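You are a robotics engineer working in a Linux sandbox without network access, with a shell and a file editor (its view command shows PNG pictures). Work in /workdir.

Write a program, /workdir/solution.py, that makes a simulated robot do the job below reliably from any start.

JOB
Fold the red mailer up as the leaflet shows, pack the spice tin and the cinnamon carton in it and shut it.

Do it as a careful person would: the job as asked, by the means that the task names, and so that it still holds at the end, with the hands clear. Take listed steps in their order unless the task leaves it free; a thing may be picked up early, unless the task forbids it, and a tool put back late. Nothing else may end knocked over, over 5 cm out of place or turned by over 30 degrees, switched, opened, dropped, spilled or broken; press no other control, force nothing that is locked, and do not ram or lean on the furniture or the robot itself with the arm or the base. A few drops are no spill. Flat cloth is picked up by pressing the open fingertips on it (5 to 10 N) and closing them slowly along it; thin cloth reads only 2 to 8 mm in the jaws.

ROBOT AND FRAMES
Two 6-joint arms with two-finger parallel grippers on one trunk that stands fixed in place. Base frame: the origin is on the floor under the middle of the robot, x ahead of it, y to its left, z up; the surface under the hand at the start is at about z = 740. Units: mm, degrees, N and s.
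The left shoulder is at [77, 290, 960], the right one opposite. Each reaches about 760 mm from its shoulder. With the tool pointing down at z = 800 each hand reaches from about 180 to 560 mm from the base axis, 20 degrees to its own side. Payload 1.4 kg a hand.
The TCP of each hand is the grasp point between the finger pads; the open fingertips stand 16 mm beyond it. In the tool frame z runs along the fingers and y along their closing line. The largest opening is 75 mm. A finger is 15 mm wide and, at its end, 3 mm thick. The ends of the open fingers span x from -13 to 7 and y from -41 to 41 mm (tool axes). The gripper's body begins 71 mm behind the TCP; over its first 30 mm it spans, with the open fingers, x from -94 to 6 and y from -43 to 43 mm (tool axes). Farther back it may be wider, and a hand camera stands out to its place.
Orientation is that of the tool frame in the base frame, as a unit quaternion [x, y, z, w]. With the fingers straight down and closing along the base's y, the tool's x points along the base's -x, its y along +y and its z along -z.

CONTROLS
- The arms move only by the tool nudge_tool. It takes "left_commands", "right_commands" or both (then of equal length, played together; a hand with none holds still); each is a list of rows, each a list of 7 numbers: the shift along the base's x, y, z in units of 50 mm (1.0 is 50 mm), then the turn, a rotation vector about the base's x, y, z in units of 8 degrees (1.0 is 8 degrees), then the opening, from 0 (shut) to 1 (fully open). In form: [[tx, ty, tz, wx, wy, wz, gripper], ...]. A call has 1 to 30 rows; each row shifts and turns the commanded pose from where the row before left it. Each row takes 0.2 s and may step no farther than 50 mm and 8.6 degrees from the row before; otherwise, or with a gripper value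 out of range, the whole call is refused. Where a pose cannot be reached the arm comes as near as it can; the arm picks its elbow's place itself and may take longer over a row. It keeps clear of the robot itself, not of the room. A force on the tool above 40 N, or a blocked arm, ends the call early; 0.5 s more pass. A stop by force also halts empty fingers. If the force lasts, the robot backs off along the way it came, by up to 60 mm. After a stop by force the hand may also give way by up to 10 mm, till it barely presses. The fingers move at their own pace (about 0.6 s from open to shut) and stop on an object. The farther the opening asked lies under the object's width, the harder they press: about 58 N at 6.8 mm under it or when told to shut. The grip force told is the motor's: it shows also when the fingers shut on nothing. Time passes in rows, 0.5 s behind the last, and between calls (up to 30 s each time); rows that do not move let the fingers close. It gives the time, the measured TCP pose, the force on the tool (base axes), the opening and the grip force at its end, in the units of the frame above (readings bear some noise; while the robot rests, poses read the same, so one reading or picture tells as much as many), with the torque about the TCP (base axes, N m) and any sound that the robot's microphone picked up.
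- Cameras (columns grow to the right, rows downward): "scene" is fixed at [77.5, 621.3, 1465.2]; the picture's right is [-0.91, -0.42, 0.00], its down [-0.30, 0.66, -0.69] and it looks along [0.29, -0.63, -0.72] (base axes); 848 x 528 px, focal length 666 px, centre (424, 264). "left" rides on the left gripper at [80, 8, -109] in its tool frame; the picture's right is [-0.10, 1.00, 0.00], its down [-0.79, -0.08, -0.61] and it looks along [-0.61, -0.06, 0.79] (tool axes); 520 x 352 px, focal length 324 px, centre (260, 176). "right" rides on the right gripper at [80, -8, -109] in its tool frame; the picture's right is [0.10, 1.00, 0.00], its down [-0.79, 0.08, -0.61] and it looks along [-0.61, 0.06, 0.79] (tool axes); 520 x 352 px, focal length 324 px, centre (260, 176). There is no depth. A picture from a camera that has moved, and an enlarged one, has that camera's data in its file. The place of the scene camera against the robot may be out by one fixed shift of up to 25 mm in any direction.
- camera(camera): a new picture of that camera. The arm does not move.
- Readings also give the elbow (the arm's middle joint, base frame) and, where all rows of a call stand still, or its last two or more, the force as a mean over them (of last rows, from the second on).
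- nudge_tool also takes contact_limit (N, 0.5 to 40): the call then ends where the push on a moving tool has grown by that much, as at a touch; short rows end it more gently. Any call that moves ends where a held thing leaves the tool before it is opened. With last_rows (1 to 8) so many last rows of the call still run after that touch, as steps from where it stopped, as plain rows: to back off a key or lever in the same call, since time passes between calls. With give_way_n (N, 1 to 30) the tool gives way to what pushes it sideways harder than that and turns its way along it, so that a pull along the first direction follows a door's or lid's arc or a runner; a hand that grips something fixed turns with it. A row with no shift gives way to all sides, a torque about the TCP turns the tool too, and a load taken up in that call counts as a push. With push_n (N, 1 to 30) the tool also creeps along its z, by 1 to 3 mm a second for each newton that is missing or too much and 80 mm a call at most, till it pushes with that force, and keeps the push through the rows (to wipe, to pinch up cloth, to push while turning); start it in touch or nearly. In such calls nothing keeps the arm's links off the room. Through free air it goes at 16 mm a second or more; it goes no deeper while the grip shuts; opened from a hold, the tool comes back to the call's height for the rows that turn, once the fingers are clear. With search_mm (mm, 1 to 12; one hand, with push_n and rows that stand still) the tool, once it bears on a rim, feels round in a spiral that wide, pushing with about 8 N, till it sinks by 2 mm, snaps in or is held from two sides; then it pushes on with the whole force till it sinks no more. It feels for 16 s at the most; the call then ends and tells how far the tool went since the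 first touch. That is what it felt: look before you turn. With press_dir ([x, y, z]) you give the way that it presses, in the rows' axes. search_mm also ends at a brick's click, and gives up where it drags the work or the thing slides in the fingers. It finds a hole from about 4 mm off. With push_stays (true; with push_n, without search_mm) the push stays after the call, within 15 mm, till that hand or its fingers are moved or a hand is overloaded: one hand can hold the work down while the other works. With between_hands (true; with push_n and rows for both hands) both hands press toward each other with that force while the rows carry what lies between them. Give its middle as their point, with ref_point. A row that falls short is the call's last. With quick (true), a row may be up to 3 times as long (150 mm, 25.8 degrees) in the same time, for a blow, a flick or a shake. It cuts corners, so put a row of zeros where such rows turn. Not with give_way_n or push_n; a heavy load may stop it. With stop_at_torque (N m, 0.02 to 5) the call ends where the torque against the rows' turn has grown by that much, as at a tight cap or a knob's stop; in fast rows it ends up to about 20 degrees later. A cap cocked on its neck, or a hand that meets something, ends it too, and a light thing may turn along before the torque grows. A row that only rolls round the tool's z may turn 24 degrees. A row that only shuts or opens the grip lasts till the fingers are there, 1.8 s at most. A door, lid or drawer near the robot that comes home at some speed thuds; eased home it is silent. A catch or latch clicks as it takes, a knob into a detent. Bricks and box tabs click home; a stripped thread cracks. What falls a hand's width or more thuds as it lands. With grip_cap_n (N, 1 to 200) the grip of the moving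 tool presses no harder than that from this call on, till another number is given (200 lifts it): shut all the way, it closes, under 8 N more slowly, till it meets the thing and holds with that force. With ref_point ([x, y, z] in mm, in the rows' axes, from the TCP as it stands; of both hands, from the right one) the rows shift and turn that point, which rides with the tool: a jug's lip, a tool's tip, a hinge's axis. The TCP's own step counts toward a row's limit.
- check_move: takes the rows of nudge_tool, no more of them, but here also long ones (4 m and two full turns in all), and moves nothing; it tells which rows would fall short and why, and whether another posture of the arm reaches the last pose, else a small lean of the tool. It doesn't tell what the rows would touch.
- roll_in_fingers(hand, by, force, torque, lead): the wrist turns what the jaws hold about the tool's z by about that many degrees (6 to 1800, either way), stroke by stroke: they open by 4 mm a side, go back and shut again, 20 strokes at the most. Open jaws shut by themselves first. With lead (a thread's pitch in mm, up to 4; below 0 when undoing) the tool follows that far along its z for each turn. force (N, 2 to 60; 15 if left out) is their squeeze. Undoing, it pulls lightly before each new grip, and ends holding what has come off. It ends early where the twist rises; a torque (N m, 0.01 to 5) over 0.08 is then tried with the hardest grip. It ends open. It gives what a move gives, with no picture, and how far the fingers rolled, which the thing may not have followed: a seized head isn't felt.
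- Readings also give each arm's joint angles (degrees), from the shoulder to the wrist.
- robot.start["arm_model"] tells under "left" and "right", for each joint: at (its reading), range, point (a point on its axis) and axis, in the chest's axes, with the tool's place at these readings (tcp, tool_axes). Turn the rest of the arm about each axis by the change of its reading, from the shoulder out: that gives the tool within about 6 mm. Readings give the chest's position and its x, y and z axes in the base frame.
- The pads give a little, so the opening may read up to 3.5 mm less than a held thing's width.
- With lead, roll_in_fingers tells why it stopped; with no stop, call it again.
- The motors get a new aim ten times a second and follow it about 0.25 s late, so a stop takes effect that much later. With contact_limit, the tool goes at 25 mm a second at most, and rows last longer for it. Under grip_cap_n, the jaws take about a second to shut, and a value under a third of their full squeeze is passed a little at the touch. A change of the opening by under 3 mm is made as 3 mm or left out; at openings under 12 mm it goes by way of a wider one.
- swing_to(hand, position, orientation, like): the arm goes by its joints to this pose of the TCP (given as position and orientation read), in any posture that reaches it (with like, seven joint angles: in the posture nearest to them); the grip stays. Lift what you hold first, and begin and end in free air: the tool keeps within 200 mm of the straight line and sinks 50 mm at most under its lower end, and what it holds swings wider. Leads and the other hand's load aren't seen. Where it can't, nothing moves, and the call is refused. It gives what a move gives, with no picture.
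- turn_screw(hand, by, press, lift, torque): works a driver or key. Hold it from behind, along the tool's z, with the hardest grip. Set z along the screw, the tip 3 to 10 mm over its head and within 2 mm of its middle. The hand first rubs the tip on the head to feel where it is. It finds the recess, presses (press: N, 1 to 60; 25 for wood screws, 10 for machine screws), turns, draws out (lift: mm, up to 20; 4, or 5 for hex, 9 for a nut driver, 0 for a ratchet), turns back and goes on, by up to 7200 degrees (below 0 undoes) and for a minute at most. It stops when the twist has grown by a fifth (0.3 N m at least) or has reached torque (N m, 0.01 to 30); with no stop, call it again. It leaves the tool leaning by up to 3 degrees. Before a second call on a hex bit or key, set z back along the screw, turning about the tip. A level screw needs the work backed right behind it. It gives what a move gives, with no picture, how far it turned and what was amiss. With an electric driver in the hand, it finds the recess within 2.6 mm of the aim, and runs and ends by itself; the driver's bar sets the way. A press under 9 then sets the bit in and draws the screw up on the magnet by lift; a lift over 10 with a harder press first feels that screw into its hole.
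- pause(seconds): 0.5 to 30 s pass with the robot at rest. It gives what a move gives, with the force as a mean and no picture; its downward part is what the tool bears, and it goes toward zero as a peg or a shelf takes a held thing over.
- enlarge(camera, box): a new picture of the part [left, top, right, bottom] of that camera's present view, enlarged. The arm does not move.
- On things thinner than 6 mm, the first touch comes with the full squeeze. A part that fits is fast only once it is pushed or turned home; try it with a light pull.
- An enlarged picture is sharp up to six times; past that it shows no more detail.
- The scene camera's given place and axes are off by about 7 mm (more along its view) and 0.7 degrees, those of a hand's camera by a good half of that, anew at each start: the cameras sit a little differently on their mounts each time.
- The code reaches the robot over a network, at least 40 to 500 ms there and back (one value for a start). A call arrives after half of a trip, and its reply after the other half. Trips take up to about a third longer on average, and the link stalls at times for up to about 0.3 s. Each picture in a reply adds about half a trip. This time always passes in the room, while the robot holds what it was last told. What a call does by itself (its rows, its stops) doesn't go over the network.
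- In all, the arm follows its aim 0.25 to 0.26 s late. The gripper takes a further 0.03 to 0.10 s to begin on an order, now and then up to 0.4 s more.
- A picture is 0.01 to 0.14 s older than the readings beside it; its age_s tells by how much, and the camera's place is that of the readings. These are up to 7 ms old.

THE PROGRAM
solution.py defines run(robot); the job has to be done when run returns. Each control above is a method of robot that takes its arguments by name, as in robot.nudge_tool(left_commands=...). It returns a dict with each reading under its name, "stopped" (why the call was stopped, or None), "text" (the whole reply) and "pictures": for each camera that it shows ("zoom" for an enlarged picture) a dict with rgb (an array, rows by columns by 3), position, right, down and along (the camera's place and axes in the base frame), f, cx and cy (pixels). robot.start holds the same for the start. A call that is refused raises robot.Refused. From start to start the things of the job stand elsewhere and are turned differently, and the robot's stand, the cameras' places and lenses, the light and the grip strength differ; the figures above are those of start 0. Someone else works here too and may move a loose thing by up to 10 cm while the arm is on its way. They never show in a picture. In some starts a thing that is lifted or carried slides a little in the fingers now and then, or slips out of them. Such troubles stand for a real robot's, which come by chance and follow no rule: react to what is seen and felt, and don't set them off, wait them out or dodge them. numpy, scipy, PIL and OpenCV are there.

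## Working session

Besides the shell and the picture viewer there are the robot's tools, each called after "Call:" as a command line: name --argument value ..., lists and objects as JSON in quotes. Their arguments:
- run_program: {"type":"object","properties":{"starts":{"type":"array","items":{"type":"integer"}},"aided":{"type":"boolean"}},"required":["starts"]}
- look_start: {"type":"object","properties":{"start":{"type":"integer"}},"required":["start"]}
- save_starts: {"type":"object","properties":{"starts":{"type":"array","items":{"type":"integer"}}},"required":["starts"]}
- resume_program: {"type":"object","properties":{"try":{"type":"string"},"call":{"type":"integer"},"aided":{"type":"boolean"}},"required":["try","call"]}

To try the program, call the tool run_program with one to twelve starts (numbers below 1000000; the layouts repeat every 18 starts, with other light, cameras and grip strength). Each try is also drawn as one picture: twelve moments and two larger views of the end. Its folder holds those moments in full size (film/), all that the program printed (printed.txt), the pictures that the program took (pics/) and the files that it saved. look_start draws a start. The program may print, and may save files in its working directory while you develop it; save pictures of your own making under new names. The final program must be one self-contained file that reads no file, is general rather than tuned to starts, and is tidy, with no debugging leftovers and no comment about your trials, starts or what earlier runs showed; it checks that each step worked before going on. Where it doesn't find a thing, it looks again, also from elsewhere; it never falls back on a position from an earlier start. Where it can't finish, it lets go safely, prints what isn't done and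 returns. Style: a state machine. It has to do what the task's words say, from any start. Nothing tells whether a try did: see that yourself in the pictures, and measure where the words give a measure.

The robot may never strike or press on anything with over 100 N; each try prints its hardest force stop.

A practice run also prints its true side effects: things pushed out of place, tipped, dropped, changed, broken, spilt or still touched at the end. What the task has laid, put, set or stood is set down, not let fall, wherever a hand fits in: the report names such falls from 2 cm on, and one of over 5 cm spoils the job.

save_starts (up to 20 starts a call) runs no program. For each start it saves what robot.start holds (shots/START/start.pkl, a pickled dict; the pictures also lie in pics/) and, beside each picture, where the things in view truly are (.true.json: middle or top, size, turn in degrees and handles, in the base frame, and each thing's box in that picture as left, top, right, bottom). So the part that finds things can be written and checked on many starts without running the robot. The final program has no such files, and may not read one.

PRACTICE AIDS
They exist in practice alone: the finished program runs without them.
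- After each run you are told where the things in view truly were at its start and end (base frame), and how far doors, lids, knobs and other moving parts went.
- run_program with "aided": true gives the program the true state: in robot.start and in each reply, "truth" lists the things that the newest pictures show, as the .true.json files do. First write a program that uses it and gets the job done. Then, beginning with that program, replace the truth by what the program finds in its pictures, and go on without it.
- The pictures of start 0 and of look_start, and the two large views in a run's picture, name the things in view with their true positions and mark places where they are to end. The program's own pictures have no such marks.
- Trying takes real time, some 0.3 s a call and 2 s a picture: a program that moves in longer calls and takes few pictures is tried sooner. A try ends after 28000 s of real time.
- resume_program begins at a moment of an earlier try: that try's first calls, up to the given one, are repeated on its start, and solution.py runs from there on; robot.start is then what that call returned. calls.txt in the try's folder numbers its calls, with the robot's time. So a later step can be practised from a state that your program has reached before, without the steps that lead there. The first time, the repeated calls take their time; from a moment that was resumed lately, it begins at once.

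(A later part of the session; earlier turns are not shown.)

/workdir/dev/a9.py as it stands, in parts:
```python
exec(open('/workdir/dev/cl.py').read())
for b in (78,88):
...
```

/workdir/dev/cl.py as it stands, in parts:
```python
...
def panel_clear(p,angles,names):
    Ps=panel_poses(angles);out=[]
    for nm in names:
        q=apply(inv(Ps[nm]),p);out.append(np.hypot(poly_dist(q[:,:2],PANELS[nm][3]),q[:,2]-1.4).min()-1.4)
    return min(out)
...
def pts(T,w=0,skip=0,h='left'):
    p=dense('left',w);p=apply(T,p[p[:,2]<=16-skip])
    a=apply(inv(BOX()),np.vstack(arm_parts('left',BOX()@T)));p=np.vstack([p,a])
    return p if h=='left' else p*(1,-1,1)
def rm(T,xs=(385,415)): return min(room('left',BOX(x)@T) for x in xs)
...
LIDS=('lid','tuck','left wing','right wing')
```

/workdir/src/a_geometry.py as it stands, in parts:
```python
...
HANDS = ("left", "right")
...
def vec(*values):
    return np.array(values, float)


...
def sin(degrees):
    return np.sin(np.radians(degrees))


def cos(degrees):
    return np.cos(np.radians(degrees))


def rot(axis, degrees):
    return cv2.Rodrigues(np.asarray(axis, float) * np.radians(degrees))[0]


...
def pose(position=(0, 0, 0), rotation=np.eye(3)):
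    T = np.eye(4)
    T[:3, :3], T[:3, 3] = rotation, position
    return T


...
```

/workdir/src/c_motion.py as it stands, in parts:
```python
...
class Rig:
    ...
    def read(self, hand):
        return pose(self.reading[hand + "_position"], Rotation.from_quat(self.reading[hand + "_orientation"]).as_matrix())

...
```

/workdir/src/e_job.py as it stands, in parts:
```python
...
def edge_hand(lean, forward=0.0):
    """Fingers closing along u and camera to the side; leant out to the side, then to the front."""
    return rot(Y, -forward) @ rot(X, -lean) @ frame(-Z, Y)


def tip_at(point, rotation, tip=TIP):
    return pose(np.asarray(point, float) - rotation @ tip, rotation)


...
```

```bash
cd /workdir; cat dev/build.py dev/harness.py dev/mock.py dev/mk2.sh dev/tr.sh dev/cl.py dev/ld.py dev/mont.py dev/x6.py; ls runs | tail -8; ls runs/047_start0 runs/047_start0/film; cat shots/0/pics/*scene.true.json | head -80
```

```text
"""build.py [extra.py ...] [--resume RUN CALL] [--begin STATE] [--stop a,b] [--final]"""
import sys,glob,pickle,base64,zlib
a=sys.argv[1:]
def opt(n,k):
    if n not in a: return None
    i=a.index(n);v=a[i+1:i+1+k];del a[i:i+1+k];return v
res,beg,stop,final=opt('--resume',2),opt('--begin',1),opt('--stop',1),opt('--final',0)
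src=''.join(open(f).read() for f in sorted(glob.glob('src/*.py')))
if final is None:
    R=None
    if res:
        run=sorted(glob.glob('runs/%s*'%res[0]))[-1];R=base64.b64encode(zlib.compress(pickle.load(open(run+'/snaps.pkl','rb'))[int(res[1])])).decode();print(run)
    src+='\nRESUME=%r\nBEGIN=%r\nSTOP=%r\n'%(R,beg and beg[0],stop[0].split(',') if stop else [])+open('dev/harness.py').read()+''.join('\n'+open('dev/'+f).read() for f in a)
compile(src,'solution.py','exec');open('solution.py','w').write(src)
import pickle,base64,zlib,traceback
np.set_printoptions(precision=1,suppress=True,linewidth=200)
class Dev:
    """wraps the robot: counts calls, keeps truth, writes trace"""
    def __init__(s,robot):
        s.robot=robot;s.start=robot.start;s.Refused=robot.Refused;s.n=0;s.truth={};s.t=open('trace.txt','w');s.snaps={};s.job=None;s.note(robot.start);s.pics=[]
    def note(s,r):
        for t in r.get('truth',[]): s.truth[t['name'].replace('red mailer ','')]=t
    def angles(s):
        if 'red mailer' not in s.truth: return ''
        ab=lambda n:''.join(w[0] for w in n.split()).upper() if ' ' in n else n
        m=s.truth['red mailer']
        return f"[{m['centre'][0]:.0f} {m['centre'][1]:.0f} {m['centre'][2]:.0f} {m['yaw']+90:.0f} t{m['tilt']}] "+s.changed()
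    def changed(s):
        ab=lambda n:''.join(w[0] for w in n.split()).upper() if ' ' in n else n
        out=[];old=s.__dict__.setdefault('shown',{})
        for n,t in sorted(s.truth.items()):
            if 'now' in t and abs(t['now']-old.get(n,0))>1.4: out.append(f"{ab(n)}={t['now']:.0f}");old[n]=t['now']
            if n in('spice tin','cinnamon carton'):
                c=np.r_[t['centre'],t['yaw'],t['tilt']]
                if abs(c-old.get(n,0)).max()>1.5:
                    m=s.truth['red mailer'];q=(c[:3]-(*m['centre'][:2],740))@rot(Z,m['yaw']+90);old[n]=c
                    out.append(f"{n.split()[1]}{c.astype(int)}"+(f"in{q.round().astype(int)}" if abs(q[:2]).max()<120 else ''))
        return ' '.join(out)
    def log(s,t):
        p=s.__dict__.pop('pending',None)
        if p:
            g=s.job.rig;Bi=inv(g.belief.box)
            for h in HANDS: p=p.replace('{LAG'+h+'}','lag%s'%np.round(g.lag(h)@Bi[:3,:3].T).astype(int))
            s.t.write(p+'\n')
        if t and '{LAG' in t: s.pending=t
        elif t: s.t.write(t+'\n')
        s.t.flush()
    def __getattr__(s,name):
        def f(**kw):
            s.log('');r=getattr(s.robot,name)(**kw);s.n+=1;s.note(r);g=s.job.rig;old=g.reading;g.reading={**old,**r};t=f"{s.n:3d} {r.get('time_s',0):5.1f} {caller() if name=='nudge_tool' else name} "
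            Bi=inv(g.belief.box)
            for h in HANDS:
                if h+'_commands' in kw: t+=f"{h[0]}:{np.round(apply(Bi@g.tool(h),TIP)).astype(int)} {'{LAG'+h+'}'} F{np.round(r[h+'_wrist_force']@Bi[:3,:3].T).astype(int)} w{r[h+'_gripper_width']:.0f} "
            if 'camera' in kw: t+=kw['camera']+' '
            for k,v in r.items():
                if (v is not None) and not(k.startswith(('left_','right_','chest','left joints','right joints')) or k in('time_s','text','pictures','truth','arm_model','taken')): t+=f"<{k}:{str(v)[:75]}> "
            for w in('click','thud','crack','sound','hear'):
                if w in r.get('text','') and w not in t: i=r['text'].index(w);t+=f"<TEXT {r['text'][max(0,i-30):i+40]!r}> "
            s.log(t+(s.angles() if 'camera' not in kw else ''));g.reading=old
            return r
        return f
    def snap(s,state):
        j=s.job;g=j.rig
        d=dict(job={k:v for k,v in j.__dict__.items() if k not in('rig','step')},belief=g.belief.__dict__,aim=g.aim,row=g.row,sense=g.sense,clicks=g.clicks,reading={k:v for k,v in g.reading.items() if k not in('pictures','truth','text')},truth=s.truth,n=s.n,state=state)
        s.snaps[s.n]=pickle.dumps(d);pickle.dump(s.snaps,open('snaps.pkl','wb'));s.log(f'--- {state} @{s.n}')
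import sys
def caller():
    f=sys._getframe(2)
    while f.f_code.co_name in('call','send','run','braced','try_run'): f=f.f_back
    return f.f_code.co_name
_fit=Belief.fit
def fit_dbg(self,view,guess=None):
    DEV.log('')
    r=_fit(self,view,guess);im=np.ascontiguousarray(view.rgb[...,::-1].astype(np.uint8))
    for sl in folded_slabs(self.box,self.angles): cv2.polylines(im,[np.round((np.clip(view.pixel(sl[1]),-2000,2000)-.5)*8).astype(np.int32)],1,(0,255,255),1,cv2.LINE_AA,3)
    cv2.imwrite(f'fit_{DEV.n:03d}_{view.camera}.jpg',im)
    DEV.log(f"    fit {r[0]:.2f}/{r[1]} {self.place} "+' '.join(f"{''.join(w[0] for w in n.split())}={a:.0f}" for n,a in self.angles.items() if abs(a)>1.5))
    if r[0]<.3 and ABORT: raise Snag('bad fit')
    return r
ABORT=True
Belief.fit=fit_dbg
def shot(cam='scene',P=(0,0,40),half=170):
    g=DEV.job.rig
    if cam!='scene': return DEV.camera(camera=cam)
    v=View.__new__(View);v.__dict__.update(DEV.job.scene_view);P=apply(g.belief.box,P);u=v.pixel(P);w=half*v.f/((P-v.pose[:3,3])@v.pose[:3,2])
    DEV.enlarge(camera='scene',box=[int(x) for x in(max(0,u[0]-w*1.6),max(0,u[1]-w),min(848,u[0]+w*1.6),min(528,u[1]+w))])
def run(robot):
    global DEV
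    DEV=Dev(robot);state='survey'
    if RESUME:
        d=pickle.loads(zlib.decompress(base64.b64decode(RESUME)));job=Job.__new__(Job);job.__dict__.update(d['job'])
        g=job.rig=Rig.__new__(Rig);g.robot=DEV;g.reading=d['reading'];g.aim,g.row,g.sense=d['aim'],d['row'],d['sense'];g.clicks=d.get('clicks',0);g.belief=Belief.__new__(Belief);g.belief.__dict__.update(d['belief'])
        DEV.truth=d['truth'];DEV.n=d['n'];state=BEGIN or d['state']
    else:
        job=Job(DEV);v=job.rig.view('scene');v.rgb=v.smooth=v.card=None;job.scene_view=v.__dict__
    DEV.job=job
    step=job.step
    def traced(state):
        if state in STOP: return None
        DEV.job.__dict__.pop('step',None);DEV.snap(state);job.step=traced
        return step(state)
    job.step=traced
    try: job.work(state)
    except Exception: DEV.log(traceback.format_exc());print(traceback.format_exc().strip().splitlines()[-1][:160], "in", [f.name for f in traceback.extract_tb(sys.exc_info()[2])][3:])
    job.__dict__.pop('step',None);DEV.snap('end')
"""mock.py start [start ...]: runs solution.py against an ideal kinematic robot and reports tight clearances"""
import sys,os,pickle,json,numpy as np,cv2
sys.dont_write_bytecode=True
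G={'__name__':'sol'};exec(compile(open('/workdir/solution.py').read(),'/workdir/solution.py','exec'),G);globals().update({k:v for k,v in G.items() if not k.startswith('__')})
exec(open('/workdir/dev/hand.py').read());G['STIFFNESS']=G['STIFFNESS']*1e6
class Mock:
    class Refused(Exception): pass
    def __init__(s,n):
        s.start=pickle.load(open(f'/workdir/shots/{n}/start.pkl','rb'));s.start.pop('truth',None);s.r={k:v for k,v in s.start.items() if k!='pictures'}
        tr={t['name']:t for c in('scene','left','right') for t in json.load(open(f'/workdir/shots/{n}/pics/000_{c}.true.json'))['things']}
        m=tr['red mailer'];s.B0=pose((*m['centre'][:2],740),rot(Z,m['yaw']+90));s.items={k:[pose(tr[k]['centre'],rot(Z,tr[k]['yaw'])),tr[k]['size']] for k in('spice tin','cinnamon carton')}
        s.T={h:pose(s.r[h+'_position'],Rotation.from_quat(s.r[h+'_orientation']).as_matrix()) for h in HANDS};s.w={h:75. for h in HANDS}
        s.M={h:inv(s.T[h])@View(h,s.start['pictures'][h]).told for h in HANDS};s.t=0;s.worst={};s.held={};s.pics=0
    def reply(s,**k):
        r=dict(time_s=s.t,stopped=None,text='',pictures={})
        for h in HANDS: r.update({h+'_position':s.T[h][:3,3].tolist(),h+'_orientation':Rotation.from_matrix(s.T[h][:3,:3]).as_quat().tolist(),h+'_gripper_width':max(s.w[h],s.items[s.held[h][0]][1][1]-1 if h in s.held else 0),h+'_wrist_force':[0,0,0],h+'_finger_force':0})
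        return {**r,**k}
    def note(s,what,d):
        f=sys._getframe();names=[]
        while f: 
            if f.f_code.co_filename.endswith('solution.py'): names.append(f.f_code.co_name)
            f=f.f_back
        names=[n for n in names if n not in('f','call','run','send','braced','try_run','step','traced','work')]
        k=('/'.join(names[::-1]),what)
        if d<s.worst.get(k,(1e9,))[0]: s.worst[k]=(d,G['DEV'].n+1)
    def nudge_tool(s,**kw):
        n=max(len(kw.get(h+'_commands',[])) for h in HANDS);assert 1<=n<=30;g=G['DEV'].job.rig
        for i in range(n):
            for h in HANDS:
                if h+'_commands' in kw:
                    c=np.array(kw[h+'_commands'][i]);assert np.linalg.norm(c[:3])<=1 and np.linalg.norm(c[3:6])*8<=8.6 and 0<=c[6]<=1
                    s.T[h]=pose(s.T[h][:3,3]+50*c[:3],rot(c[3:6],8)@s.T[h][:3,:3]);s.w[h]=75*c[6]
                    if s.w[h]>60: s.held.pop(h,None)
                    elif h not in s.held and s.w[h]<40:
                        for k,(T,sz) in s.items.items():
                            if np.linalg.norm(T[:3,3]-s.T[h][:3,3])<30: s.held[h]=(k,inv(s.T[h])@T)
                    if h in s.held: s.items[s.held[h][0]][0]=s.T[h]@s.held[h][1]
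            P={h:hand_points(h,s.T[h],s.w[h]) for h in HANDS}
            for h in HANDS:
                if h+'_commands' not in kw: continue
                p,far=P[h];s.note(h+' reach',arm_posture(h,s.T[h])[0]*4)
                s.note(h+' table',p[far,2].min()-740)
                s.note(h+' plate',box_dist(p,vec(20,0,855),vec(130,445,22)).min())
                s.note(h+' leaflet',np.where(abs(p[:,1])<330,(np.vstack(np.concatenate(folded_slabs(s.B0,{}),1))[:,0].max()+15+np.minimum(p[:,2]-740,300)*.55-p[:,0])*.87,999).min())
                if g.belief.place.any() and g.belief.angles['back']>60:
                    Ps=panel_poses(g.belief.angles);d=1e9
                    for nm in('lid','tuck','left wing','right wing'):
                        q=apply(inv(g.belief.box@Ps[nm]),p);ol=PANELS[nm][3];q=q[(abs(q[:,2])<25)&(q[:,:2]>ol.min(0)-20).all(1)&(q[:,:2]<ol.max(0)+20).all(1)]
                        if len(q):
                            e=np.array([-cv2.pointPolygonTest(np.float32(ol),(float(a),float(b)),True) for a,b in q[:,:2]]);d=min(d,np.hypot(np.maximum(e,0),q[:,2]-1.4).min())
                    s.note(h+' lid',d)
                for k,(T,sz) in s.items.items():
                    if h not in s.held: s.note(h+' '+k,box_dist(apply(inv(T),p[far]),0,np.array(sz)/2).min())
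            s.note('hands',cKDTree(P['left'][0]).query(P['right'][0])[0].min())
        s.t+=.2*n+.7;return s.reply()
    def pause(s,seconds): s.t+=seconds+.2;return s.reply()
    def enlarge(s,camera,box): return s.reply()
    def camera(s,camera):
        s.t+=.4;s.pics+=1;p=dict(s.start['pictures'][camera]);b=G['DEV'].job.belief
        if camera!='scene':
            C=s.T[camera]@s.M[camera];p.update(position=C[:3,3],right=C[:3,0],down=C[:3,1],along=C[:3,2])
        v=View(camera,p);b.aim_view(v);im=np.zeros_like(p['rgb']);im[:]=(140,175,145)
        for k,(T,sz) in s.items.items():
            for f,col in((1,(205,160,40) if 'tin' in k else(25,80,45)),(.75,(225,220,205))):
                im[v.silhouette([apply(T,[(a*sz[0]/2*f,c*sz[1]/2*f,z) for a in(-1,1) for c in(-1,1) for z in((-10,10) if f==1 else(10,))])])>0]=col
        im[v.silhouette(folded_slabs(b.box if b.place.any() else s.B0,b.angles))>0]=(150,45,42)
        p['rgb']=cv2.GaussianBlur(im,(0,0),.7);return s.reply(pictures={camera:p})
D=os.environ.get('MOCKDIR','/tmp/mock');os.makedirs(D,exist_ok=True);os.chdir(D);allw={}
for n in sys.argv[1:]:
    m=Mock(n);print('start',n,end=' ');G['run'](m);print(f'{m.t:.0f}s {G["DEV"].n} calls {m.pics} pics')
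    for k,(d,c) in m.worst.items():
        if d<(25 if k[1]=='hands' else 12): allw.setdefault(k,[]).append(f'{n}:{d:.0f}@{c}')
for k,v in allw.items(): print(*k,' '.join(v[:9]))
#!/bin/bash
# parallel mock on all (or given) starts
cd /workdir; S=(${@:-$(seq 0 17)}); h=$(( (${#S[@]}+1)/2 ))
OMP_NUM_THREADS=1 MOCKDIR=/tmp/mock python3 dev/mock.py ${S[@]:0:$h} > /tmp/m1.txt 2>&1 &
OMP_NUM_THREADS=1 MOCKDIR=/tmp/mock2 python3 dev/mock.py ${S[@]:$h} > /tmp/m2.txt 2>&1; wait
cat /tmp/m1.txt /tmp/m2.txt | python3 -c "
import sys,re,collections
d=collections.OrderedDict();ok=[]
for l in sys.stdin:
    l=l.rstrip()
    m=re.match(r'start (\d+) (\d+)s',l)
    if m: ok.append(m[1]+':'+m[2]+'s');continue
    m=re.match(r'(\D+?) (\d+:-?\d+@.*)',l)
    if m: d.setdefault(m[1],[]).extend(m[2].split())
    elif not re.match(r'\d+s \d+ calls',l): print(l)
print(*ok)
for k,v in d.items(): print(k,*sorted(v,key=lambda x:float(x.split(':')[1].split('@')[0]))[:5],'(%d)'%len(v))
"
#!/bin/bash
# tr.sh [run-prefix] [sed range] [width]
cd /workdir; [ "$1" = last ] && r=$(ls -d runs/* | tail -1) || r=$(ls -d runs/${1:-}* | tail -1)
grep -v "^  File\|^    [a-z~^]*[.(^~ ].*(\|^ *[~^]*$" $r/trace.txt | sed -n "${2:-1,\$}p" | sed 's/\[ */[/g; s/  */ /g' | cut -c1-${3:-190}
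exec(open('/workdir/dev/w.py').read());exec(open('/workdir/dev/hand.py').read())
import itertools
np.set_printoptions(precision=0,suppress=True,linewidth=200)
def dense(h,w):
    P=[]
    for sg in(1,-1):
        for z in np.r_[np.arange(16,-71,-5.),-54,-71]:
            s=[np.interp(-z,[-f[0] for f in FSEC],[f[i] for f in FSEC]) for i in(1,2,3)]
            P.append(boxpts(np.linspace(s[0],s[1],2+int((s[1]-s[0])/9)),[sg*w/2,sg*(w/2+s[2])],[z]))
    cy=8*SIGN[h];L=np.linspace
    return np.vstack(P+[boxpts(L(-94,6,9),L(-43,43,8),[-71,-86,-101]),cyl([-44,0],30,L(-101,-195,8)),boxpts([70,84,98],[cy-12,cy+12],[-103,-117,-131]),boxpts(L(-20,80,8),[cy-7,cy+7],[-114,-126])])
def poly_dist(q,ol):
    a,b=ol,np.roll(ol,-1,0);d=b-a;r=q[:,None,:]-a;t=np.clip((r*d).sum(2)/(d*d).sum(1),0,1);e=np.linalg.norm(r-t[...,None]*d,axis=2).min(1)
    cr=((a[:,1]>q[:,None,1])!=(b[:,1]>q[:,None,1]))&(q[:,None,0]<a[:,0]+(q[:,None,1]-a[:,1])*d[:,0]/(d[:,1]+1e-12))
    return np.where(cr.sum(1)%2==1,0,e)
def panel_clear(p,angles,names):
    Ps=panel_poses(angles);out=[]
    for nm in names:
        q=apply(inv(Ps[nm]),p);out.append(np.hypot(poly_dist(q[:,:2],PANELS[nm][3]),q[:,2]-1.4).min()-1.4)
    return min(out)
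BOX=lambda x=395,y=0,hd=0:pose((x,y,740),rot(Z,hd))
def pts(T,w=0,skip=0,h='left'):
    p=dense('left',w);p=apply(T,p[p[:,2]<=16-skip])
    a=apply(inv(BOX()),np.vstack(arm_parts('left',BOX()@T)));p=np.vstack([p,a])
    return p if h=='left' else p*(1,-1,1)
def rm(T,xs=(385,415)): return min(room('left',BOX(x)@T) for x in xs)
def hands(p,q): return cKDTree(p).query(q)[0].min()
LIDS=('lid','tuck','left wing','right wing')
exec(open('/workdir/dev/w.py').read())
import json,pickle,glob
from PIL import Image
def load_view(png):
    j=json.load(open(png[:-4]+'.json'));cam=png[:-4].split('_')[-1]
    j=j.get('camera_data',j);p=dict(j);p['rgb']=np.array(Image.open(png).convert('RGB'))
    return View(cam,p)
def load_belief(run,n):
    d=pickle.loads(pickle.load(open(glob.glob(f'/workdir/runs/{run}*')[0]+'/snaps.pkl','rb'))[n]);b=Belief.__new__(Belief);b.__dict__.update(d['belief']);return b,d
import sys,glob,cv2,numpy as np,os
def mont(files,cols=3,w=630,out='pics/m.png',gain=1.0,labels=None):
    ims=[]
    for i,f in enumerate(files):
        im=cv2.imread(f) if isinstance(f,str) else f
        h=int(w*528/848)
        s=min(w/im.shape[1],h/im.shape[0]);im=cv2.resize(im,None,fx=s,fy=s,interpolation=cv2.INTER_AREA if s<1 else cv2.INTER_CUBIC)
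        im=np.clip(im*gain,0,255).astype(np.uint8)
        c=np.zeros((h,w,3),np.uint8);c[:im.shape[0],:im.shape[1]]=im[:h,:w]
        t=labels[i] if labels else (os.path.basename(f)[:-4] if isinstance(f,str) else str(i))
        cv2.putText(c,t,(4,16),0,0.5,(0,0,0),3);cv2.putText(c,t,(4,16),0,0.5,(0,255,255),1)
        ims.append(c)
    while len(ims)%cols: ims.append(ims[0]*0)
    cv2.imwrite(out,np.vstack([np.hstack(ims[i:i+cols]) for i in range(0,len(ims),cols)]))
if __name__=='__main__':
    run=sorted(glob.glob('runs/%s*'%sys.argv[1]))[-1] if sys.argv[1]!='last' else sorted(glob.glob('runs/*'))[-1]
    pat=sys.argv[2] if len(sys.argv)>2 else '*'
    fs=[f for f in sorted(glob.glob(f'{run}/pics/*{pat}*.png')) if not os.path.basename(f).startswith('000')]
    sl=sys.argv[3] if len(sys.argv)>3 else ':'
    fs=eval(f'fs[{sl}]') if ':' in sl else [fs[int(i)] for i in sl.split(',')]
    cols=int(sys.argv[4]) if len(sys.argv)>4 else 3
    w=int(sys.argv[5]) if len(sys.argv)>5 else 520
    mont(fs,cols,w,gain=float(sys.argv[6]) if len(sys.argv)>6 else 1.0);print(run,len(fs))
def exp(self):
    rig=self.rig;R=DEV.robot
    def go(rows,**k):
        r=R.nudge_tool(left_commands=rows,**k);DEV.log(f"{r['time_s']} {r['left_position']} {np.round(r['left_orientation'],3)} stopped={r['stopped']} "+' | '.join(l for l in r['text'].split('\n') if 'short' in l or 'reach' in l));return r
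    rig.run(rig.path('left').to(pose((300,200,850),DOWN)),rig.path('right').to(pose((300,-200,950),DOWN)))
    z=[0,0,0,0,0,0,1]
    go([z])
    go([[-.8,0,0,0,0,0,1]]*5+[[0,0,.4,0,0,0,1]]+[[.8,0,0,0,0,0,1]]*5)
    go([z]);go([[1,0,0,0,0,0,1]])
    r=go([z])
    r=R.swing_to(hand='left',position=[300,200,850],orientation=[0,1,0,0]);DEV.log(r['text'][:200]);go([z])
    go([[.8,0,0,0,0,0,1]]*10+[[0,0,.4,0,0,0,1]]+[[-.8,0,0,0,0,0,1]]*10)
    go([z]);go([[-1,0,0,0,0,0,1]])
    r=R.swing_to(hand='left',position=[300,200,850],orientation=[0,1,0,0]);go([z])
    go([[0,0,0,0,1,0,1]]*6+[[0,0,.4,0,0,0,1]]+[[0,0,0,0,-1,0,1]]*6)
    go([z])
    r=R.swing_to(hand='left',position=[450,300,900],orientation=[0,1,0,0]);go([z])
    go([[0,0,0,0,1,0,1]]*4+[[0,0,.4,0,0,0,1]]+[[0,0,0,0,-1,0,1]]*4)
    go([z])
Job.exp=exp
042_start0
043_start0
044_start0
044_start2
044_start5
045_start5
046_start0
047_start0
runs/047_start0:
calls.txt
film
film.png
fit_131_left.jpg
fit_131_right.jpg
pics
printed.txt
snaps.pkl
solution.py
trace.txt

runs/047_start0/film:
00_85s.png
01_103s.png
02_118s.png
03_133s.png
04_152s.png
05_172s.png
06_200s.png
07_226s.png
08_258s.png
09_287s.png
10_323s.png
11_340s.png
{"time_s": 0.0, "things": [{"name": "red mailer", "centre": [329.0, -13.0, 741.0], "size": [196.0, 118.0, 3.0], "yaw": -80.0, "tilt": 0, "foot_top_z": [740.0, 743.0], "box": [389, 209, 500, 317]}, {"name": "spice tin", "centre": [394.0, 370.0, 750.0], "size": [85.0, 52.0, 20.0], "yaw": -121.0, "tilt": 0, "foot_top_z": [740.0, 760.0], "box": [217, 419, 304, 496]}, {"name": "red mailer inside", "top": [333.0, -12.0, 743.0], "size": [152.0, 91.0], "yaw": -80.0}, {"name": "cinnamon carton", "centre": [460.0, -387.0, 750.0], "size": [110.0, 44.0, 20.0], "yaw": -71.0, "tilt": 0, "foot_top_z": [740.0, 760.0],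 "box": [449, 83, 477, 126]}, {"name": "red mailer left outer wall", "centre": [307.0, 116.0, 741.0], "moves": "turns", "axis": [0.99, 0.17, 0.0], "pivot": [313.0, 84.0, 741.0], "now": -0.0, "shut_open": [90.0, 0.0], "box": [373, 300, 472, 356]}, {"name": "red mailer left wall top", "centre": [301.0, 152.0, 741.0], "moves": "turns", "axis": [0.99, 0.17, 0.0], "pivot": [302.0, 148.0, 741.0], "now": 0.0, "shut_open": [90.0, 0.0], "box": [375, 336, 459, 358]}, {"name": "red mailer left inner wall", "centre": [295.0, 186.0, 741.0], "handles": [[291.0, 210.0, 741.0]], "moves": "turns", "axis": [0.99, 0.17, 0.0], "pivot": [301.0, 155.0, 741.0], "now": 0.0, "shut_open": [90.0, 0.0], "box": [361, 340, 458, 399]}, {"name": "red mailer left back ear", "centre": [398.0, 122.0, 741.0], "handles": [[391.0, 141.0, 741.0]], "moves": "turns", "axis": [0.99, 0.17, 0.0], "pivot": [404.0, 96.0, 741.0], "now": 0.0, "shut_open": [90.0, 0.0], "box": [341, 289, 387, 328]}, {"name": "red mailer left front ear", "centre": [220.0, 92.0, 741.0], "handles": [[220.0, 113.0, 741.0]], "moves": "turns", "axis": [0.99, 0.17, 0.0], "pivot": [222.0, 65.0, 741.0], "now": -0.0, "shut_open": [90.0, 0.0], "box": [466, 316, 518, 355]}, {"name": "red mailer right outer wall", "centre": [351.0, -142.0, 741.0], "moves": "turns", "axis": [-0.99, -0.17, 0.0], "pivot": [346.0, -110.0, 741.0], "now": -0.0, "shut_open": [90.0, 0.0], "box": [426, 184, 508, 222]}, {"name": "red mailer right front ear", "centre": [260.0, -148.0, 741.0], "handles": [[268.0, -167.0, 741.0]], "moves": "turns", "axis": [-0.99, -0.17, 0.0], "pivot": [254.0, -122.0, 741.0], "now": -0.0, "shut_open": [90.0, 0.0], "box": [501, 201, 534, 229]}, {"name": "red mailer right wall top", "centre": [357.0, -177.0, 741.0], "moves": "turns", "axis": [-0.99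, -0.17, 0.0], "pivot": [356.0, -174.0, 741.0], "now": 0.0, "shut_open": [90.0, 0.0], "box": [440, 181, 506, 195]}, {"name": "red mailer right inner wall", "centre": [363.0, -212.0, 741.0], "handles": [[367.0, -236.0, 741.0]], "moves": "turns", "axis": [-0.99, -0.17, 0.0], "pivot": [358.0, -181.0, 741.0], "now": 0.0, "shut_open": [90.0, 0.0], "box": [440, 159, 511, 194]}, {"name": "red mailer front wall", "centre": [239.0, -28.0, 741.0], "moves": "turns", "axis": [-0.17, 0.99, 0.0], "pivot": [271.0, -23.0, 741.0], "now": 0.0, "shut_open": [90.0, 0.0], "box": [472, 223, 536, 326]}, {"name": "red mailer back wall", "centre": [420.0, 2.0, 741.0], "moves": "turns", "axis": [0.17, -0.99, 0.0], "pivot": [387.0, -3.0, 741.0], "now": -0.0, "shut_open": [90.0, 0.0], "box": [346, 207, 425, 299]}, {"name": "red mailer right back ear", "centre": [438.0, -117.0, 741.0], "handles": [[438.0, -138.0, 741.0]], "moves": "turns", "axis": [-0.99, -0.17, 0.0], "pivot": [436.0, -91.0, 741.0], "now": 0.0, "shut_open": [90.0, 0.0], "box": [406, 192, 426, 210]}]}
```

View /workdir/start0/pics/000_scene.png

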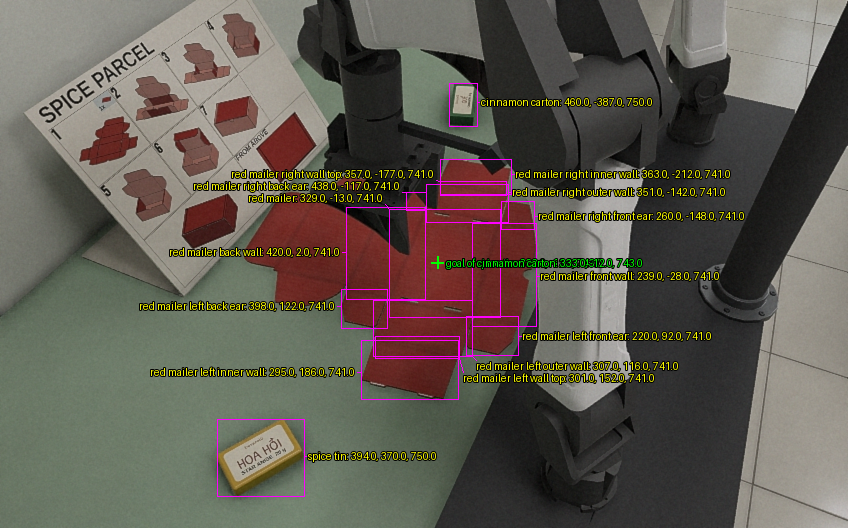

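```bash
cd /workdir; cat dev/hand.py dev/w.py; ls pics | head -60; ls runs/047_start0/pics; dev/tr.sh 047 '1,$' 220 | tail -32; python3 - <<'E'
import json,glob
for n in range(18):
    tr={t['name']:t for c in('scene','left','right') for t in json.load(open(f'/workdir/shots/{n}/pics/000_{c}.true.json'))['things']}
    print(n,[(k[:5],[int(x) for x in tr[k]['centre'][:2]],int(tr[k]['yaw'])) for k in('red mailer','spice tin','cinnamon carton') if k in tr],[k for k in tr if 'mailer' not in k and k not in('spice tin','cinnamon carton')])
E
```

```text
from scipy.spatial import cKDTree
FSEC=[(16,-5,6,2.5),(0,-18,6,4.5),(-14,-29,6,7),(-36,-48,6,14),(-46,-62,6,18),(-54,-92,6,23),(-71,-92,6,23)]
def boxpts(x,y,z): return np.array([[a,b,c] for a in x for b in y for c in z],float)
def cyl(c,r,z,n=10): return np.array([[c[0]+r*np.cos(t),c[1]+r*np.sin(t),k] for t in np.arange(n)*2*np.pi/n for k in z])
def hand_parts(h,w):
    P=[]
    for sg in(1,-1):
        for a,b in zip(FSEC,FSEC[1:]): P.append(np.vstack([boxpts(s[1:3],[sg*w/2,sg*(w/2+s[3])],[s[0]]) for s in(a,b)]))
    cy=8*SIGN[h];L=np.linspace
    return P+[boxpts(L(-94,6,5),L(-43,43,4),[-71,-101]),cyl([-44,0],30,L(-101,-195,5)),boxpts([70,98],[cy-12,cy+12],[-103,-131]),boxpts(L(-20,80,5),[cy-7,cy+7],[-114,-126])]
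_S=np.array([[np.cos(a)*np.cos(b),np.sin(a)*np.cos(b),np.sin(b)] for a in np.arange(8)*np.pi/4 for b in(-.9,0,.9)])
def arm_parts(h,T):
    pts=arm_posture(h,T)[1];L=np.linspace
    return [np.vstack([a+(b-a)*f+r*_S for f in L(0,1,n)]) for a,b,r,n in((pts[4],pts[3],38,3),(pts[3],pts[2],36,7))]
def hand_points(h,T,w):
    p=np.vstack(hand_parts(h,w));a=np.vstack(arm_parts(h,T))
    return np.vstack([apply(T,p),a]),np.r_[p[:,2]<-30,np.ones(len(a),bool)]
def box_dist(p,c,half):
    d=abs(p-c)-half;return np.linalg.norm(np.maximum(d,0),axis=1)+np.minimum(d.max(1),0)
import sys,glob;sys.dont_write_bytecode=True
G={'__name__':'sol'};exec(compile(''.join(open(f).read() for f in sorted(glob.glob('/workdir/src/*.py'))),'src','exec'),G);globals().update({k:v for k,v in G.items() if not k.startswith('__')})
def lim(T):
    r,_,_,a=arm_posture('left',T);m=np.minimum(a-JOINT_LOW,JOINT_HIGH-a)
    return '%4.0f%s'%(r,'R' if r<m.min()-1e-6 else 'abcdef'[m.argmin()])
def table(name,R,z,ys=(-50,50,150,250,350),xs=range(280,621,40)):
    print(name,'z',z,' x:',list(xs))
    for y in ys: print('  y%4d'%y,*[lim(tip_at((x,y,740+z),R)) for x in xs])
a.png
all.png
b.png
m.png
m0.png
m1.png
rect.png
125_left.json
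125_left.png
166_left.json
166_left.png
167_right.json
167_right.png
104 275.5 roll_wall l:[-24 80 38] lag[2 -2 2] F[-3 2 4] w46 [389 10 741 1 t0] LBE=90 LIW=25 LWT=98
105 277.3 roll_wall l:[-24 87 29] lag[2 -2 -1] F[-4 3 3] w27 [389 10 741 1 t0] LFE=91 LIW=56
106 279.8 roll_wall l:[-23 96 30] lag[1 -2 -5] F[1 -4 5] w10 [389 10 742 1 t0] LFE=90 LIW=109 LWT=70
107 281.7 roll_wall l:[-24 96 28] lag[2 0 -2] F[-4 3 15] w9 [389 10 741 1 t0] LWT=72
108 283.4 roll_wall l:[-24 96 28] lag[2 1 -1] F[-4 8 14] w11 <heard:click, click> [390 10 741 1 t0] LIW=101 LWT=80
109 285.2 roll_wall l:[-24 98 28] lag[2 0 0] F[-2 8 13] w15 [390 10 741 1 t0] LIW=91 LWT=89
110 286.7 roll_wall l:[-24 99 27] lag[2 0 1] F[0 7 12] w19 [390 10 741 1 t0] 
111 289.9 roll_wall l:[-23 95 110] lag[1 1 0] F[0 -1 -1] w36 [390 10 742 1 t0] LIW=97 LWT=83
--- right_wall @111
112 296.7 hold_front l:[-61 58 25] lag[1 0 1] F[-1 0 21] w2 [389 10 742 1 t1] 
113 299.9 release_front r:[-59 -58 106] lag[-2 0 0] F[2 0 -2] w40 [390 10 742 1 t1] 
114 304.3 roll_wall l:[-60 63 33] lag[-1 1 0] F[2 -2 2] w2 r:[-22 -243 9] lag[0 -1 3] F[0 0 2] w0 [389 12 759 1 t10] 
115 306.1 roll_wall r:[-23 -202 11] lag[1 -1 1] F[0 -1 0] w0 [389 12 759 1 t10] ROW=2
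116 308.5 roll_wall l:[-61 58 25] lag[1 0 1] F[-1 1 19] w2 [390 11 742 1 t1] RIW=8 ROW=15 RWT=8
117 312.2 roll_wall r:[-23 -112 85] lag[1 -1 -2] F[0 -1 0] w58 [391 12 742 2 t1] RIW=6 ROW=90
118 314.2 roll_wall r:[-23 -85 71] lag[1 1 5] F[-1 -4 5] w58 [391 12 742 2 t1] RIW=13 RWT=39
119 316.4 roll_wall r:[-23 -80 48] lag[1 5 7] F[-1 0 0] w58 [391 12 742 2 t0] RIW=11 RWT=89
120 317.9 roll_wall r:[-22 -80 37] lag[0 2 3] F[-3 -2 3] w46 [391 12 742 2 t0] RIW=26 RWT=99
121 320.3 roll_wall r:[-21 -88 29] lag[-1 3 0] F[-3 -5 4] w22 [391 12 742 2 t0] RFE=90 RIW=63 RWT=98
122 322.9 roll_wall r:[-21 -96 29] lag[-1 2 -4] F[2 5 5] w10 [391 11 742 2 t1] RIW=109 RWT=70
123 324.8 roll_wall r:[-22 -96 26] lag[0 1 0] F[-2 -2 16] w9 [391 11 741 1 t0] RIW=105 RWT=75
124 326.6 roll_wall r:[-22 -96 26] lag[0 -1 0] F[-3 -8 14] w10 <heard:click, click> [391 11 741 1 t0] RIW=99 RWT=81
125 328.3 roll_wall r:[-22 -97 26] lag[0 -1 2] F[-2 -9 13] w15 [391 11 741 1 t0] RIW=91 RWT=90
126 329.9 roll_wall r:[-22 -99 25] lag[0 0 4] F[-4 -11 13] w20 [391 12 741 1 t0] 
127 333.1 roll_wall r:[-20 -94 108] lag[-2 -2 2] F[-4 -2 -1] w36 [391 12 744 1 t3] FW=89 RIW=98 RWT=82
128 336.0 release_front l:[-58 59 107] lag[-3 -1 -1] F[0 1 -3] w40 [390 12 741 1 t0] 
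129 339.4 look_over l:[-2 214 159] lag[2 1 1] F[-4 -1 -1] w0 r:[0 -215 156] lag[0 0 4] F[-3 -1 -2] w0 [390 12 741 1 t0] 
130 0.0 camera left 
131 0.0 camera right 
 fit 0.85/98 [391.8 5.3 1.5] f=90 b=89 lfe=90 lbe=90 lw=3 lo=90 lt=90 li=90 rfe=90 rbe=90 ro=90 rt=90 ri=90
 fit 0.97/90 [391.8 4.4 1.4] f=90 b=89 lfe=90 lbe=90 lw=3 lo=90 lt=90 li=90 rfe=90 rbe=90 ro=90 rt=90 ri=90
--- end @131
0 [('red m', [329, -13], -80), ('spice', [394, 370], -121), ('cinna', [460, -387], -71)] []
1 [('red m', [302, -53], -106), ('spice', [483, 158], -15), ('cinna', [423, -343], -88)] []
2 [('red m', [276, 40], -69), ('spice', [394, 360], -165), ('cinna', [405, -292], 107)] []
3 [('red m', [373, 64], -92), ('spice', [556, 281], -125), ('cinna', [507, -249], 164)] []
4 [('red m', [432, 31], -79), ('spice', [591, 270], 146), ('cinna', [561, -371], 145)] []
5 [('red m', [308, 69], -106), ('spice', [349, 380], -50), ('cinna', [338, -305], -141)] []
6 [('red m', [307, 46], -106), ('spice', [516, 295], 108), ('cinna', [410, -252], -167)] []
7 [('red m', [309, 7], -110), ('spice', [447, 278], 23), ('cinna', [341, -311], 76)] []
8 [('red m', [352, -23], -55), ('spice', [304, 250], -39), ('cinna', [360, -345], -44)] []
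9 [('red m', [291, 43], -97), ('spice', [266, 325], 164), ('cinna', [524, -256], -109)] []
10 [('red m', [279, -103], -58), ('spice', [295, 206], -59), ('cinna', [358, -394], 128)] []
11 [('red m', [355, 101], -99), ('spice', [597, 328], 117), ('cinna', [456, -301], 80)] []
12 [('red m', [424, 91], -72), ('spice', [533, 431], -173), ('cinna', [651, -188], -6)] []
13 [('red m', [464, 43], -102), ('spice', [569, 368], 35), ('cinna', [623, -241], -68)] []
14 [('red m', [305, -51], -110), ('spice', [480, 305], -11), ('cinna', [300, -414], -62)] []
15 [('red m', [335, 3], -110), ('spice', [456, 318], 62), ('cinna', [412, -337], 138)] []
16 [('red m', [279, 127], -56), ('spice', [430, 529], -48), ('cinna', [241, -218], -167)] []
17 [('red m', [380, -160], -94), ('spice', [325, 228], -57), ('cinna', [441, -566], -82)] []
```

View /workdir/runs/047_start0/film/11_340s.png

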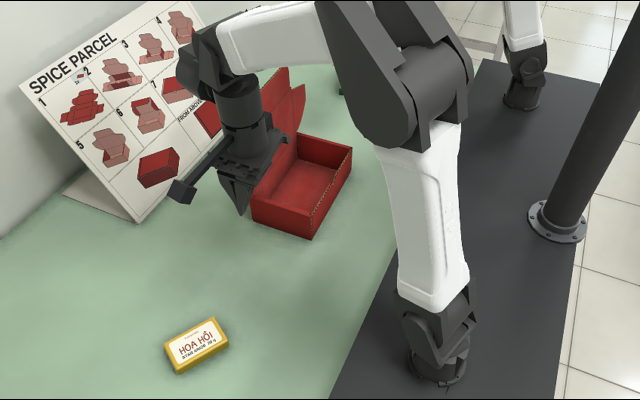

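View /workdir/pics/rect.png

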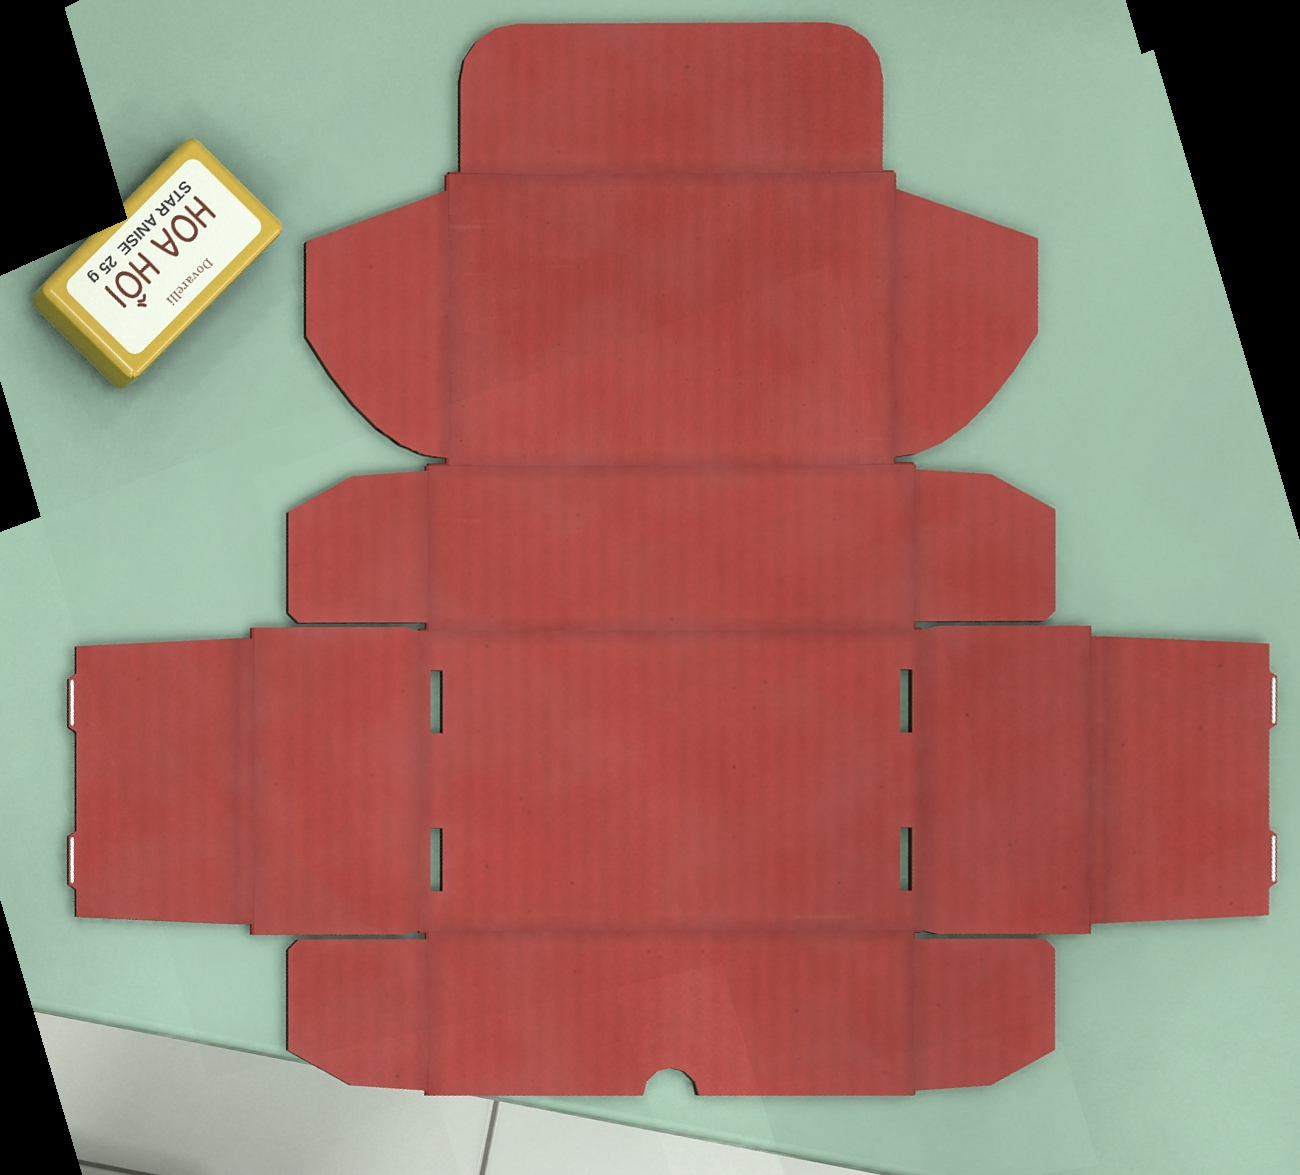

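```bash
cd /workdir; grep -l "enlarge" runs/*/calls.txt | head; for r in 002 003 004; do ls runs/$r*/pics | head -12; done; cat runs/047_start0/printed.txt | head -60
```

```text
runs/002_start0/calls.txt
runs/004_start4/calls.txt
runs/005_start4/calls.txt
runs/007_start4/calls.txt
runs/011_start4/calls.txt
runs/012_start4/calls.txt
runs/013_start4/calls.txt
runs/029_start0/calls.txt
runs/030_start0/calls.txt
runs/031_start0/calls.txt
000_left.json
000_left.png
000_right.json
000_right.png
000_scene.json
000_scene.png
001_zoom.json
001_zoom.png
002_zoom.json
002_zoom.png
003_zoom.json
003_zoom.png
000_left.json
000_left.png
000_right.json
000_right.png
000_scene.json
000_scene.png
008_left.json
008_left.png
000_left.json
000_left.png
000_right.json
000_right.png
000_scene.json
000_scene.png
001_zoom.json
001_zoom.png
002_zoom.json
002_zoom.png
003_zoom.json
003_zoom.png
```

View /workdir/runs/002_start0/pics/001_zoom.png

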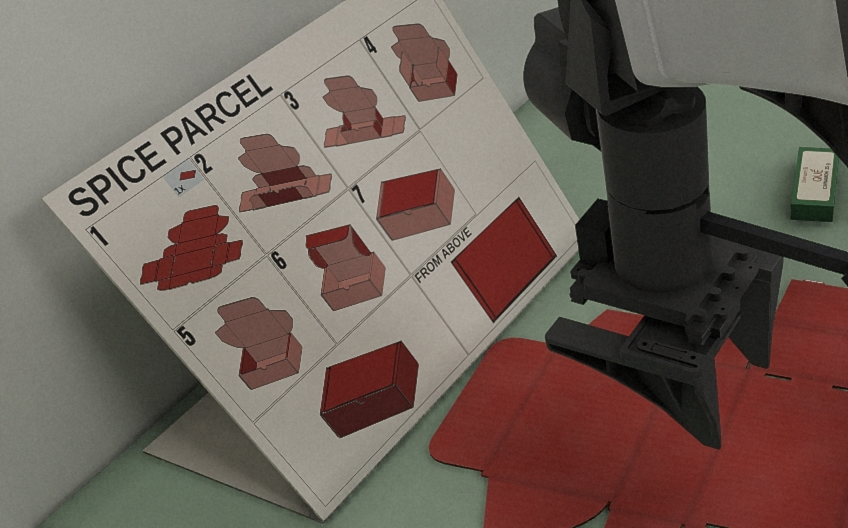

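```bash
cd /workdir; cat > /tmp/s1.py <<'E'
exec(open('/workdir/dev/cl.py').read())
FL=rot(Z,180)
ERECT={'front':90,'back':90,**{f'{s} {n}':90 for s in HANDS for n in('front ear','back ear','outer','top','inner')}}
WALLS=('front','back','left outer','left top','left inner','right outer','right top','right inner')
xs=(375,405)
print('lid pinch')
for fl,lean in itertools.product((1,),(40,50,55,60,70)):
  for z in(135,150):
    R=edge_hand(lean)@FL;T=tip_at((59,58,z),R)
    pre=T@pose(-85*Z)
    p=pts(T,3)
    print(lean,z,'room %.0f %.0f'%(rm(T,xs),rm(pre,xs)),'tuck clear',[int(panel_clear(p[p[:,0]<57],{**ERECT,'tuck':t},['tuck'])) for t in(0,30,60,90,120,140,150,160)])
print('tuck pusher')
for fl,lean in ((0,30),(0,45),(0,55),(1,15),(1,25),(1,35)):
  for f0,f1 in((-15,25),(-5,15),(-10,35)):
    out=[];cl=[]
    for t in(-25,0,30,60,90,120,150,165):
        R=edge_hand(lean,np.interp(t,(30,150),(f0,f1)))@(FL if fl else np.eye(3))
        P=vec(59,15,181)+43*vec(-sin(t),0,cos(t))+4*vec(cos(t),0,sin(t));T=tip_at(P,R)
        out.append(int(rm(T,xs)));cl.append(int(panel_clear(pts(T,0,skip=12),{**ERECT,'tuck':max(t,0)},LIDS)))
    print(fl,lean,f0,f1,out,cl)
E
python3 /tmp/s1.py
```

```text
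lid pinch
40 135 room 11 21 tuck clear [14, 14, 10, 5, 0, 0, 0, 0]
40 150 room 11 21 tuck clear [8, 7, 0, 0, -1, -1, 0, -1]
50 135 room 11 26 tuck clear [19, 19, 18, 13, 7, 2, 0, -1]
50 150 room 11 26 tuck clear [10, 10, 6, 2, 0, 0, 0, 0]
55 135 room 11 29 tuck clear [22, 22, 21, 17, 11, 5, 1, 0]
55 150 room 11 29 tuck clear [11, 11, 9, 5, 0, -1, -1, 0]
60 135 room 10 28 tuck clear [25, 25, 25, 21, 14, 7, 3, 0]
60 150 room 10 28 tuck clear [13, 13, 12, 9, 3, 0, 0, -1]
70 135 room 5 18 tuck clear [31, 31, 31, 29, 20, 11, 7, 2]
70 150 room 5 18 tuck clear [17, 17, 17, 15, 8, 3, 0, 0]
tuck pusher
0 30 -15 25 [-28, -22, -13, 13, 38, 56, 60, 61] [19, 1, 7, 10, 13, 12, 9, 6]
0 30 -5 15 [-11, -6, 3, 22, 38, 49, 58, 56] [15, 0, 5, 10, 13, 11, 7, 4]
0 30 -10 35 [-20, -14, -5, 24, 48, 61, 50, 52] [17, 0, 6, 9, 12, 13, 10, 8]
0 45 -15 25 [-10, -3, 6, 33, 51, 56, 50, 52] [17, 0, 5, 7, 10, 9, 6, 4]
0 45 -5 15 [5, 12, 22, 41, 51, 54, 56, 55] [13, -1, 3, 7, 10, 8, 5, 2]
0 45 -10 35 [-2, 4, 14, 43, 55, 50, 41, 43] [15, 0, 4, 7, 9, 9, 7, 5]
0 55 -15 25 [3, 10, 21, 37, 41, 46, 45, 47] [15, 0, 3, 5, 7, 6, 4, 2]
0 55 -5 15 [18, 25, 35, 39, 41, 43, 45, 44] [10, -1, 2, 5, 7, 6, 3, 1]
0 55 -10 35 [10, 17, 28, 39, 45, 45, 38, 39] [13, -1, 2, 4, 6, 7, 5, 3]
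1 15 -15 25 [-21, -22, -18, -1, -3, -4, -3, -2] [18, 0, 6, 9, 11, 10, 7, 5]
1 15 -5 15 [-11, -2, 0, -2, -3, -4, -3, -2] [14, -1, 4, 8, 11, 10, 6, 3]
1 15 -10 35 [-17, -18, -4, -2, -4, -4, -1, -1] [16, 0, 5, 8, 11, 11, 9, 7]
1 25 -15 25 [-17, -9, 0, 0, -1, -1, 0, 1] [15, 0, 3, 5, 7, 6, 4, 2]
1 25 -5 15 [3, 2, 1, 0, -1, -1, 0, 0] [12, -1, 2, 5, 7, 6, 3, 1]
1 25 -10 35 [-3, 1, 1, 0, -1, 0, 2, 2] [13, -1, 2, 5, 7, 7, 5, 4]
1 35 -15 25 [1, 4, 3, 1, 0, 0, 3, 3] [12, -1, 0, 1, 3, 2, 1, -1]
1 35 -5 15 [4, 3, 2, 0, 0, 0, 1, 2] [9, -1, 0, 1, 3, 2, 0, -1]
1 35 -10 35 [4, 3, 2, 0, 0, 1, 4, 5] [10, -1, 0, 1, 3, 3, 1, 0]
```

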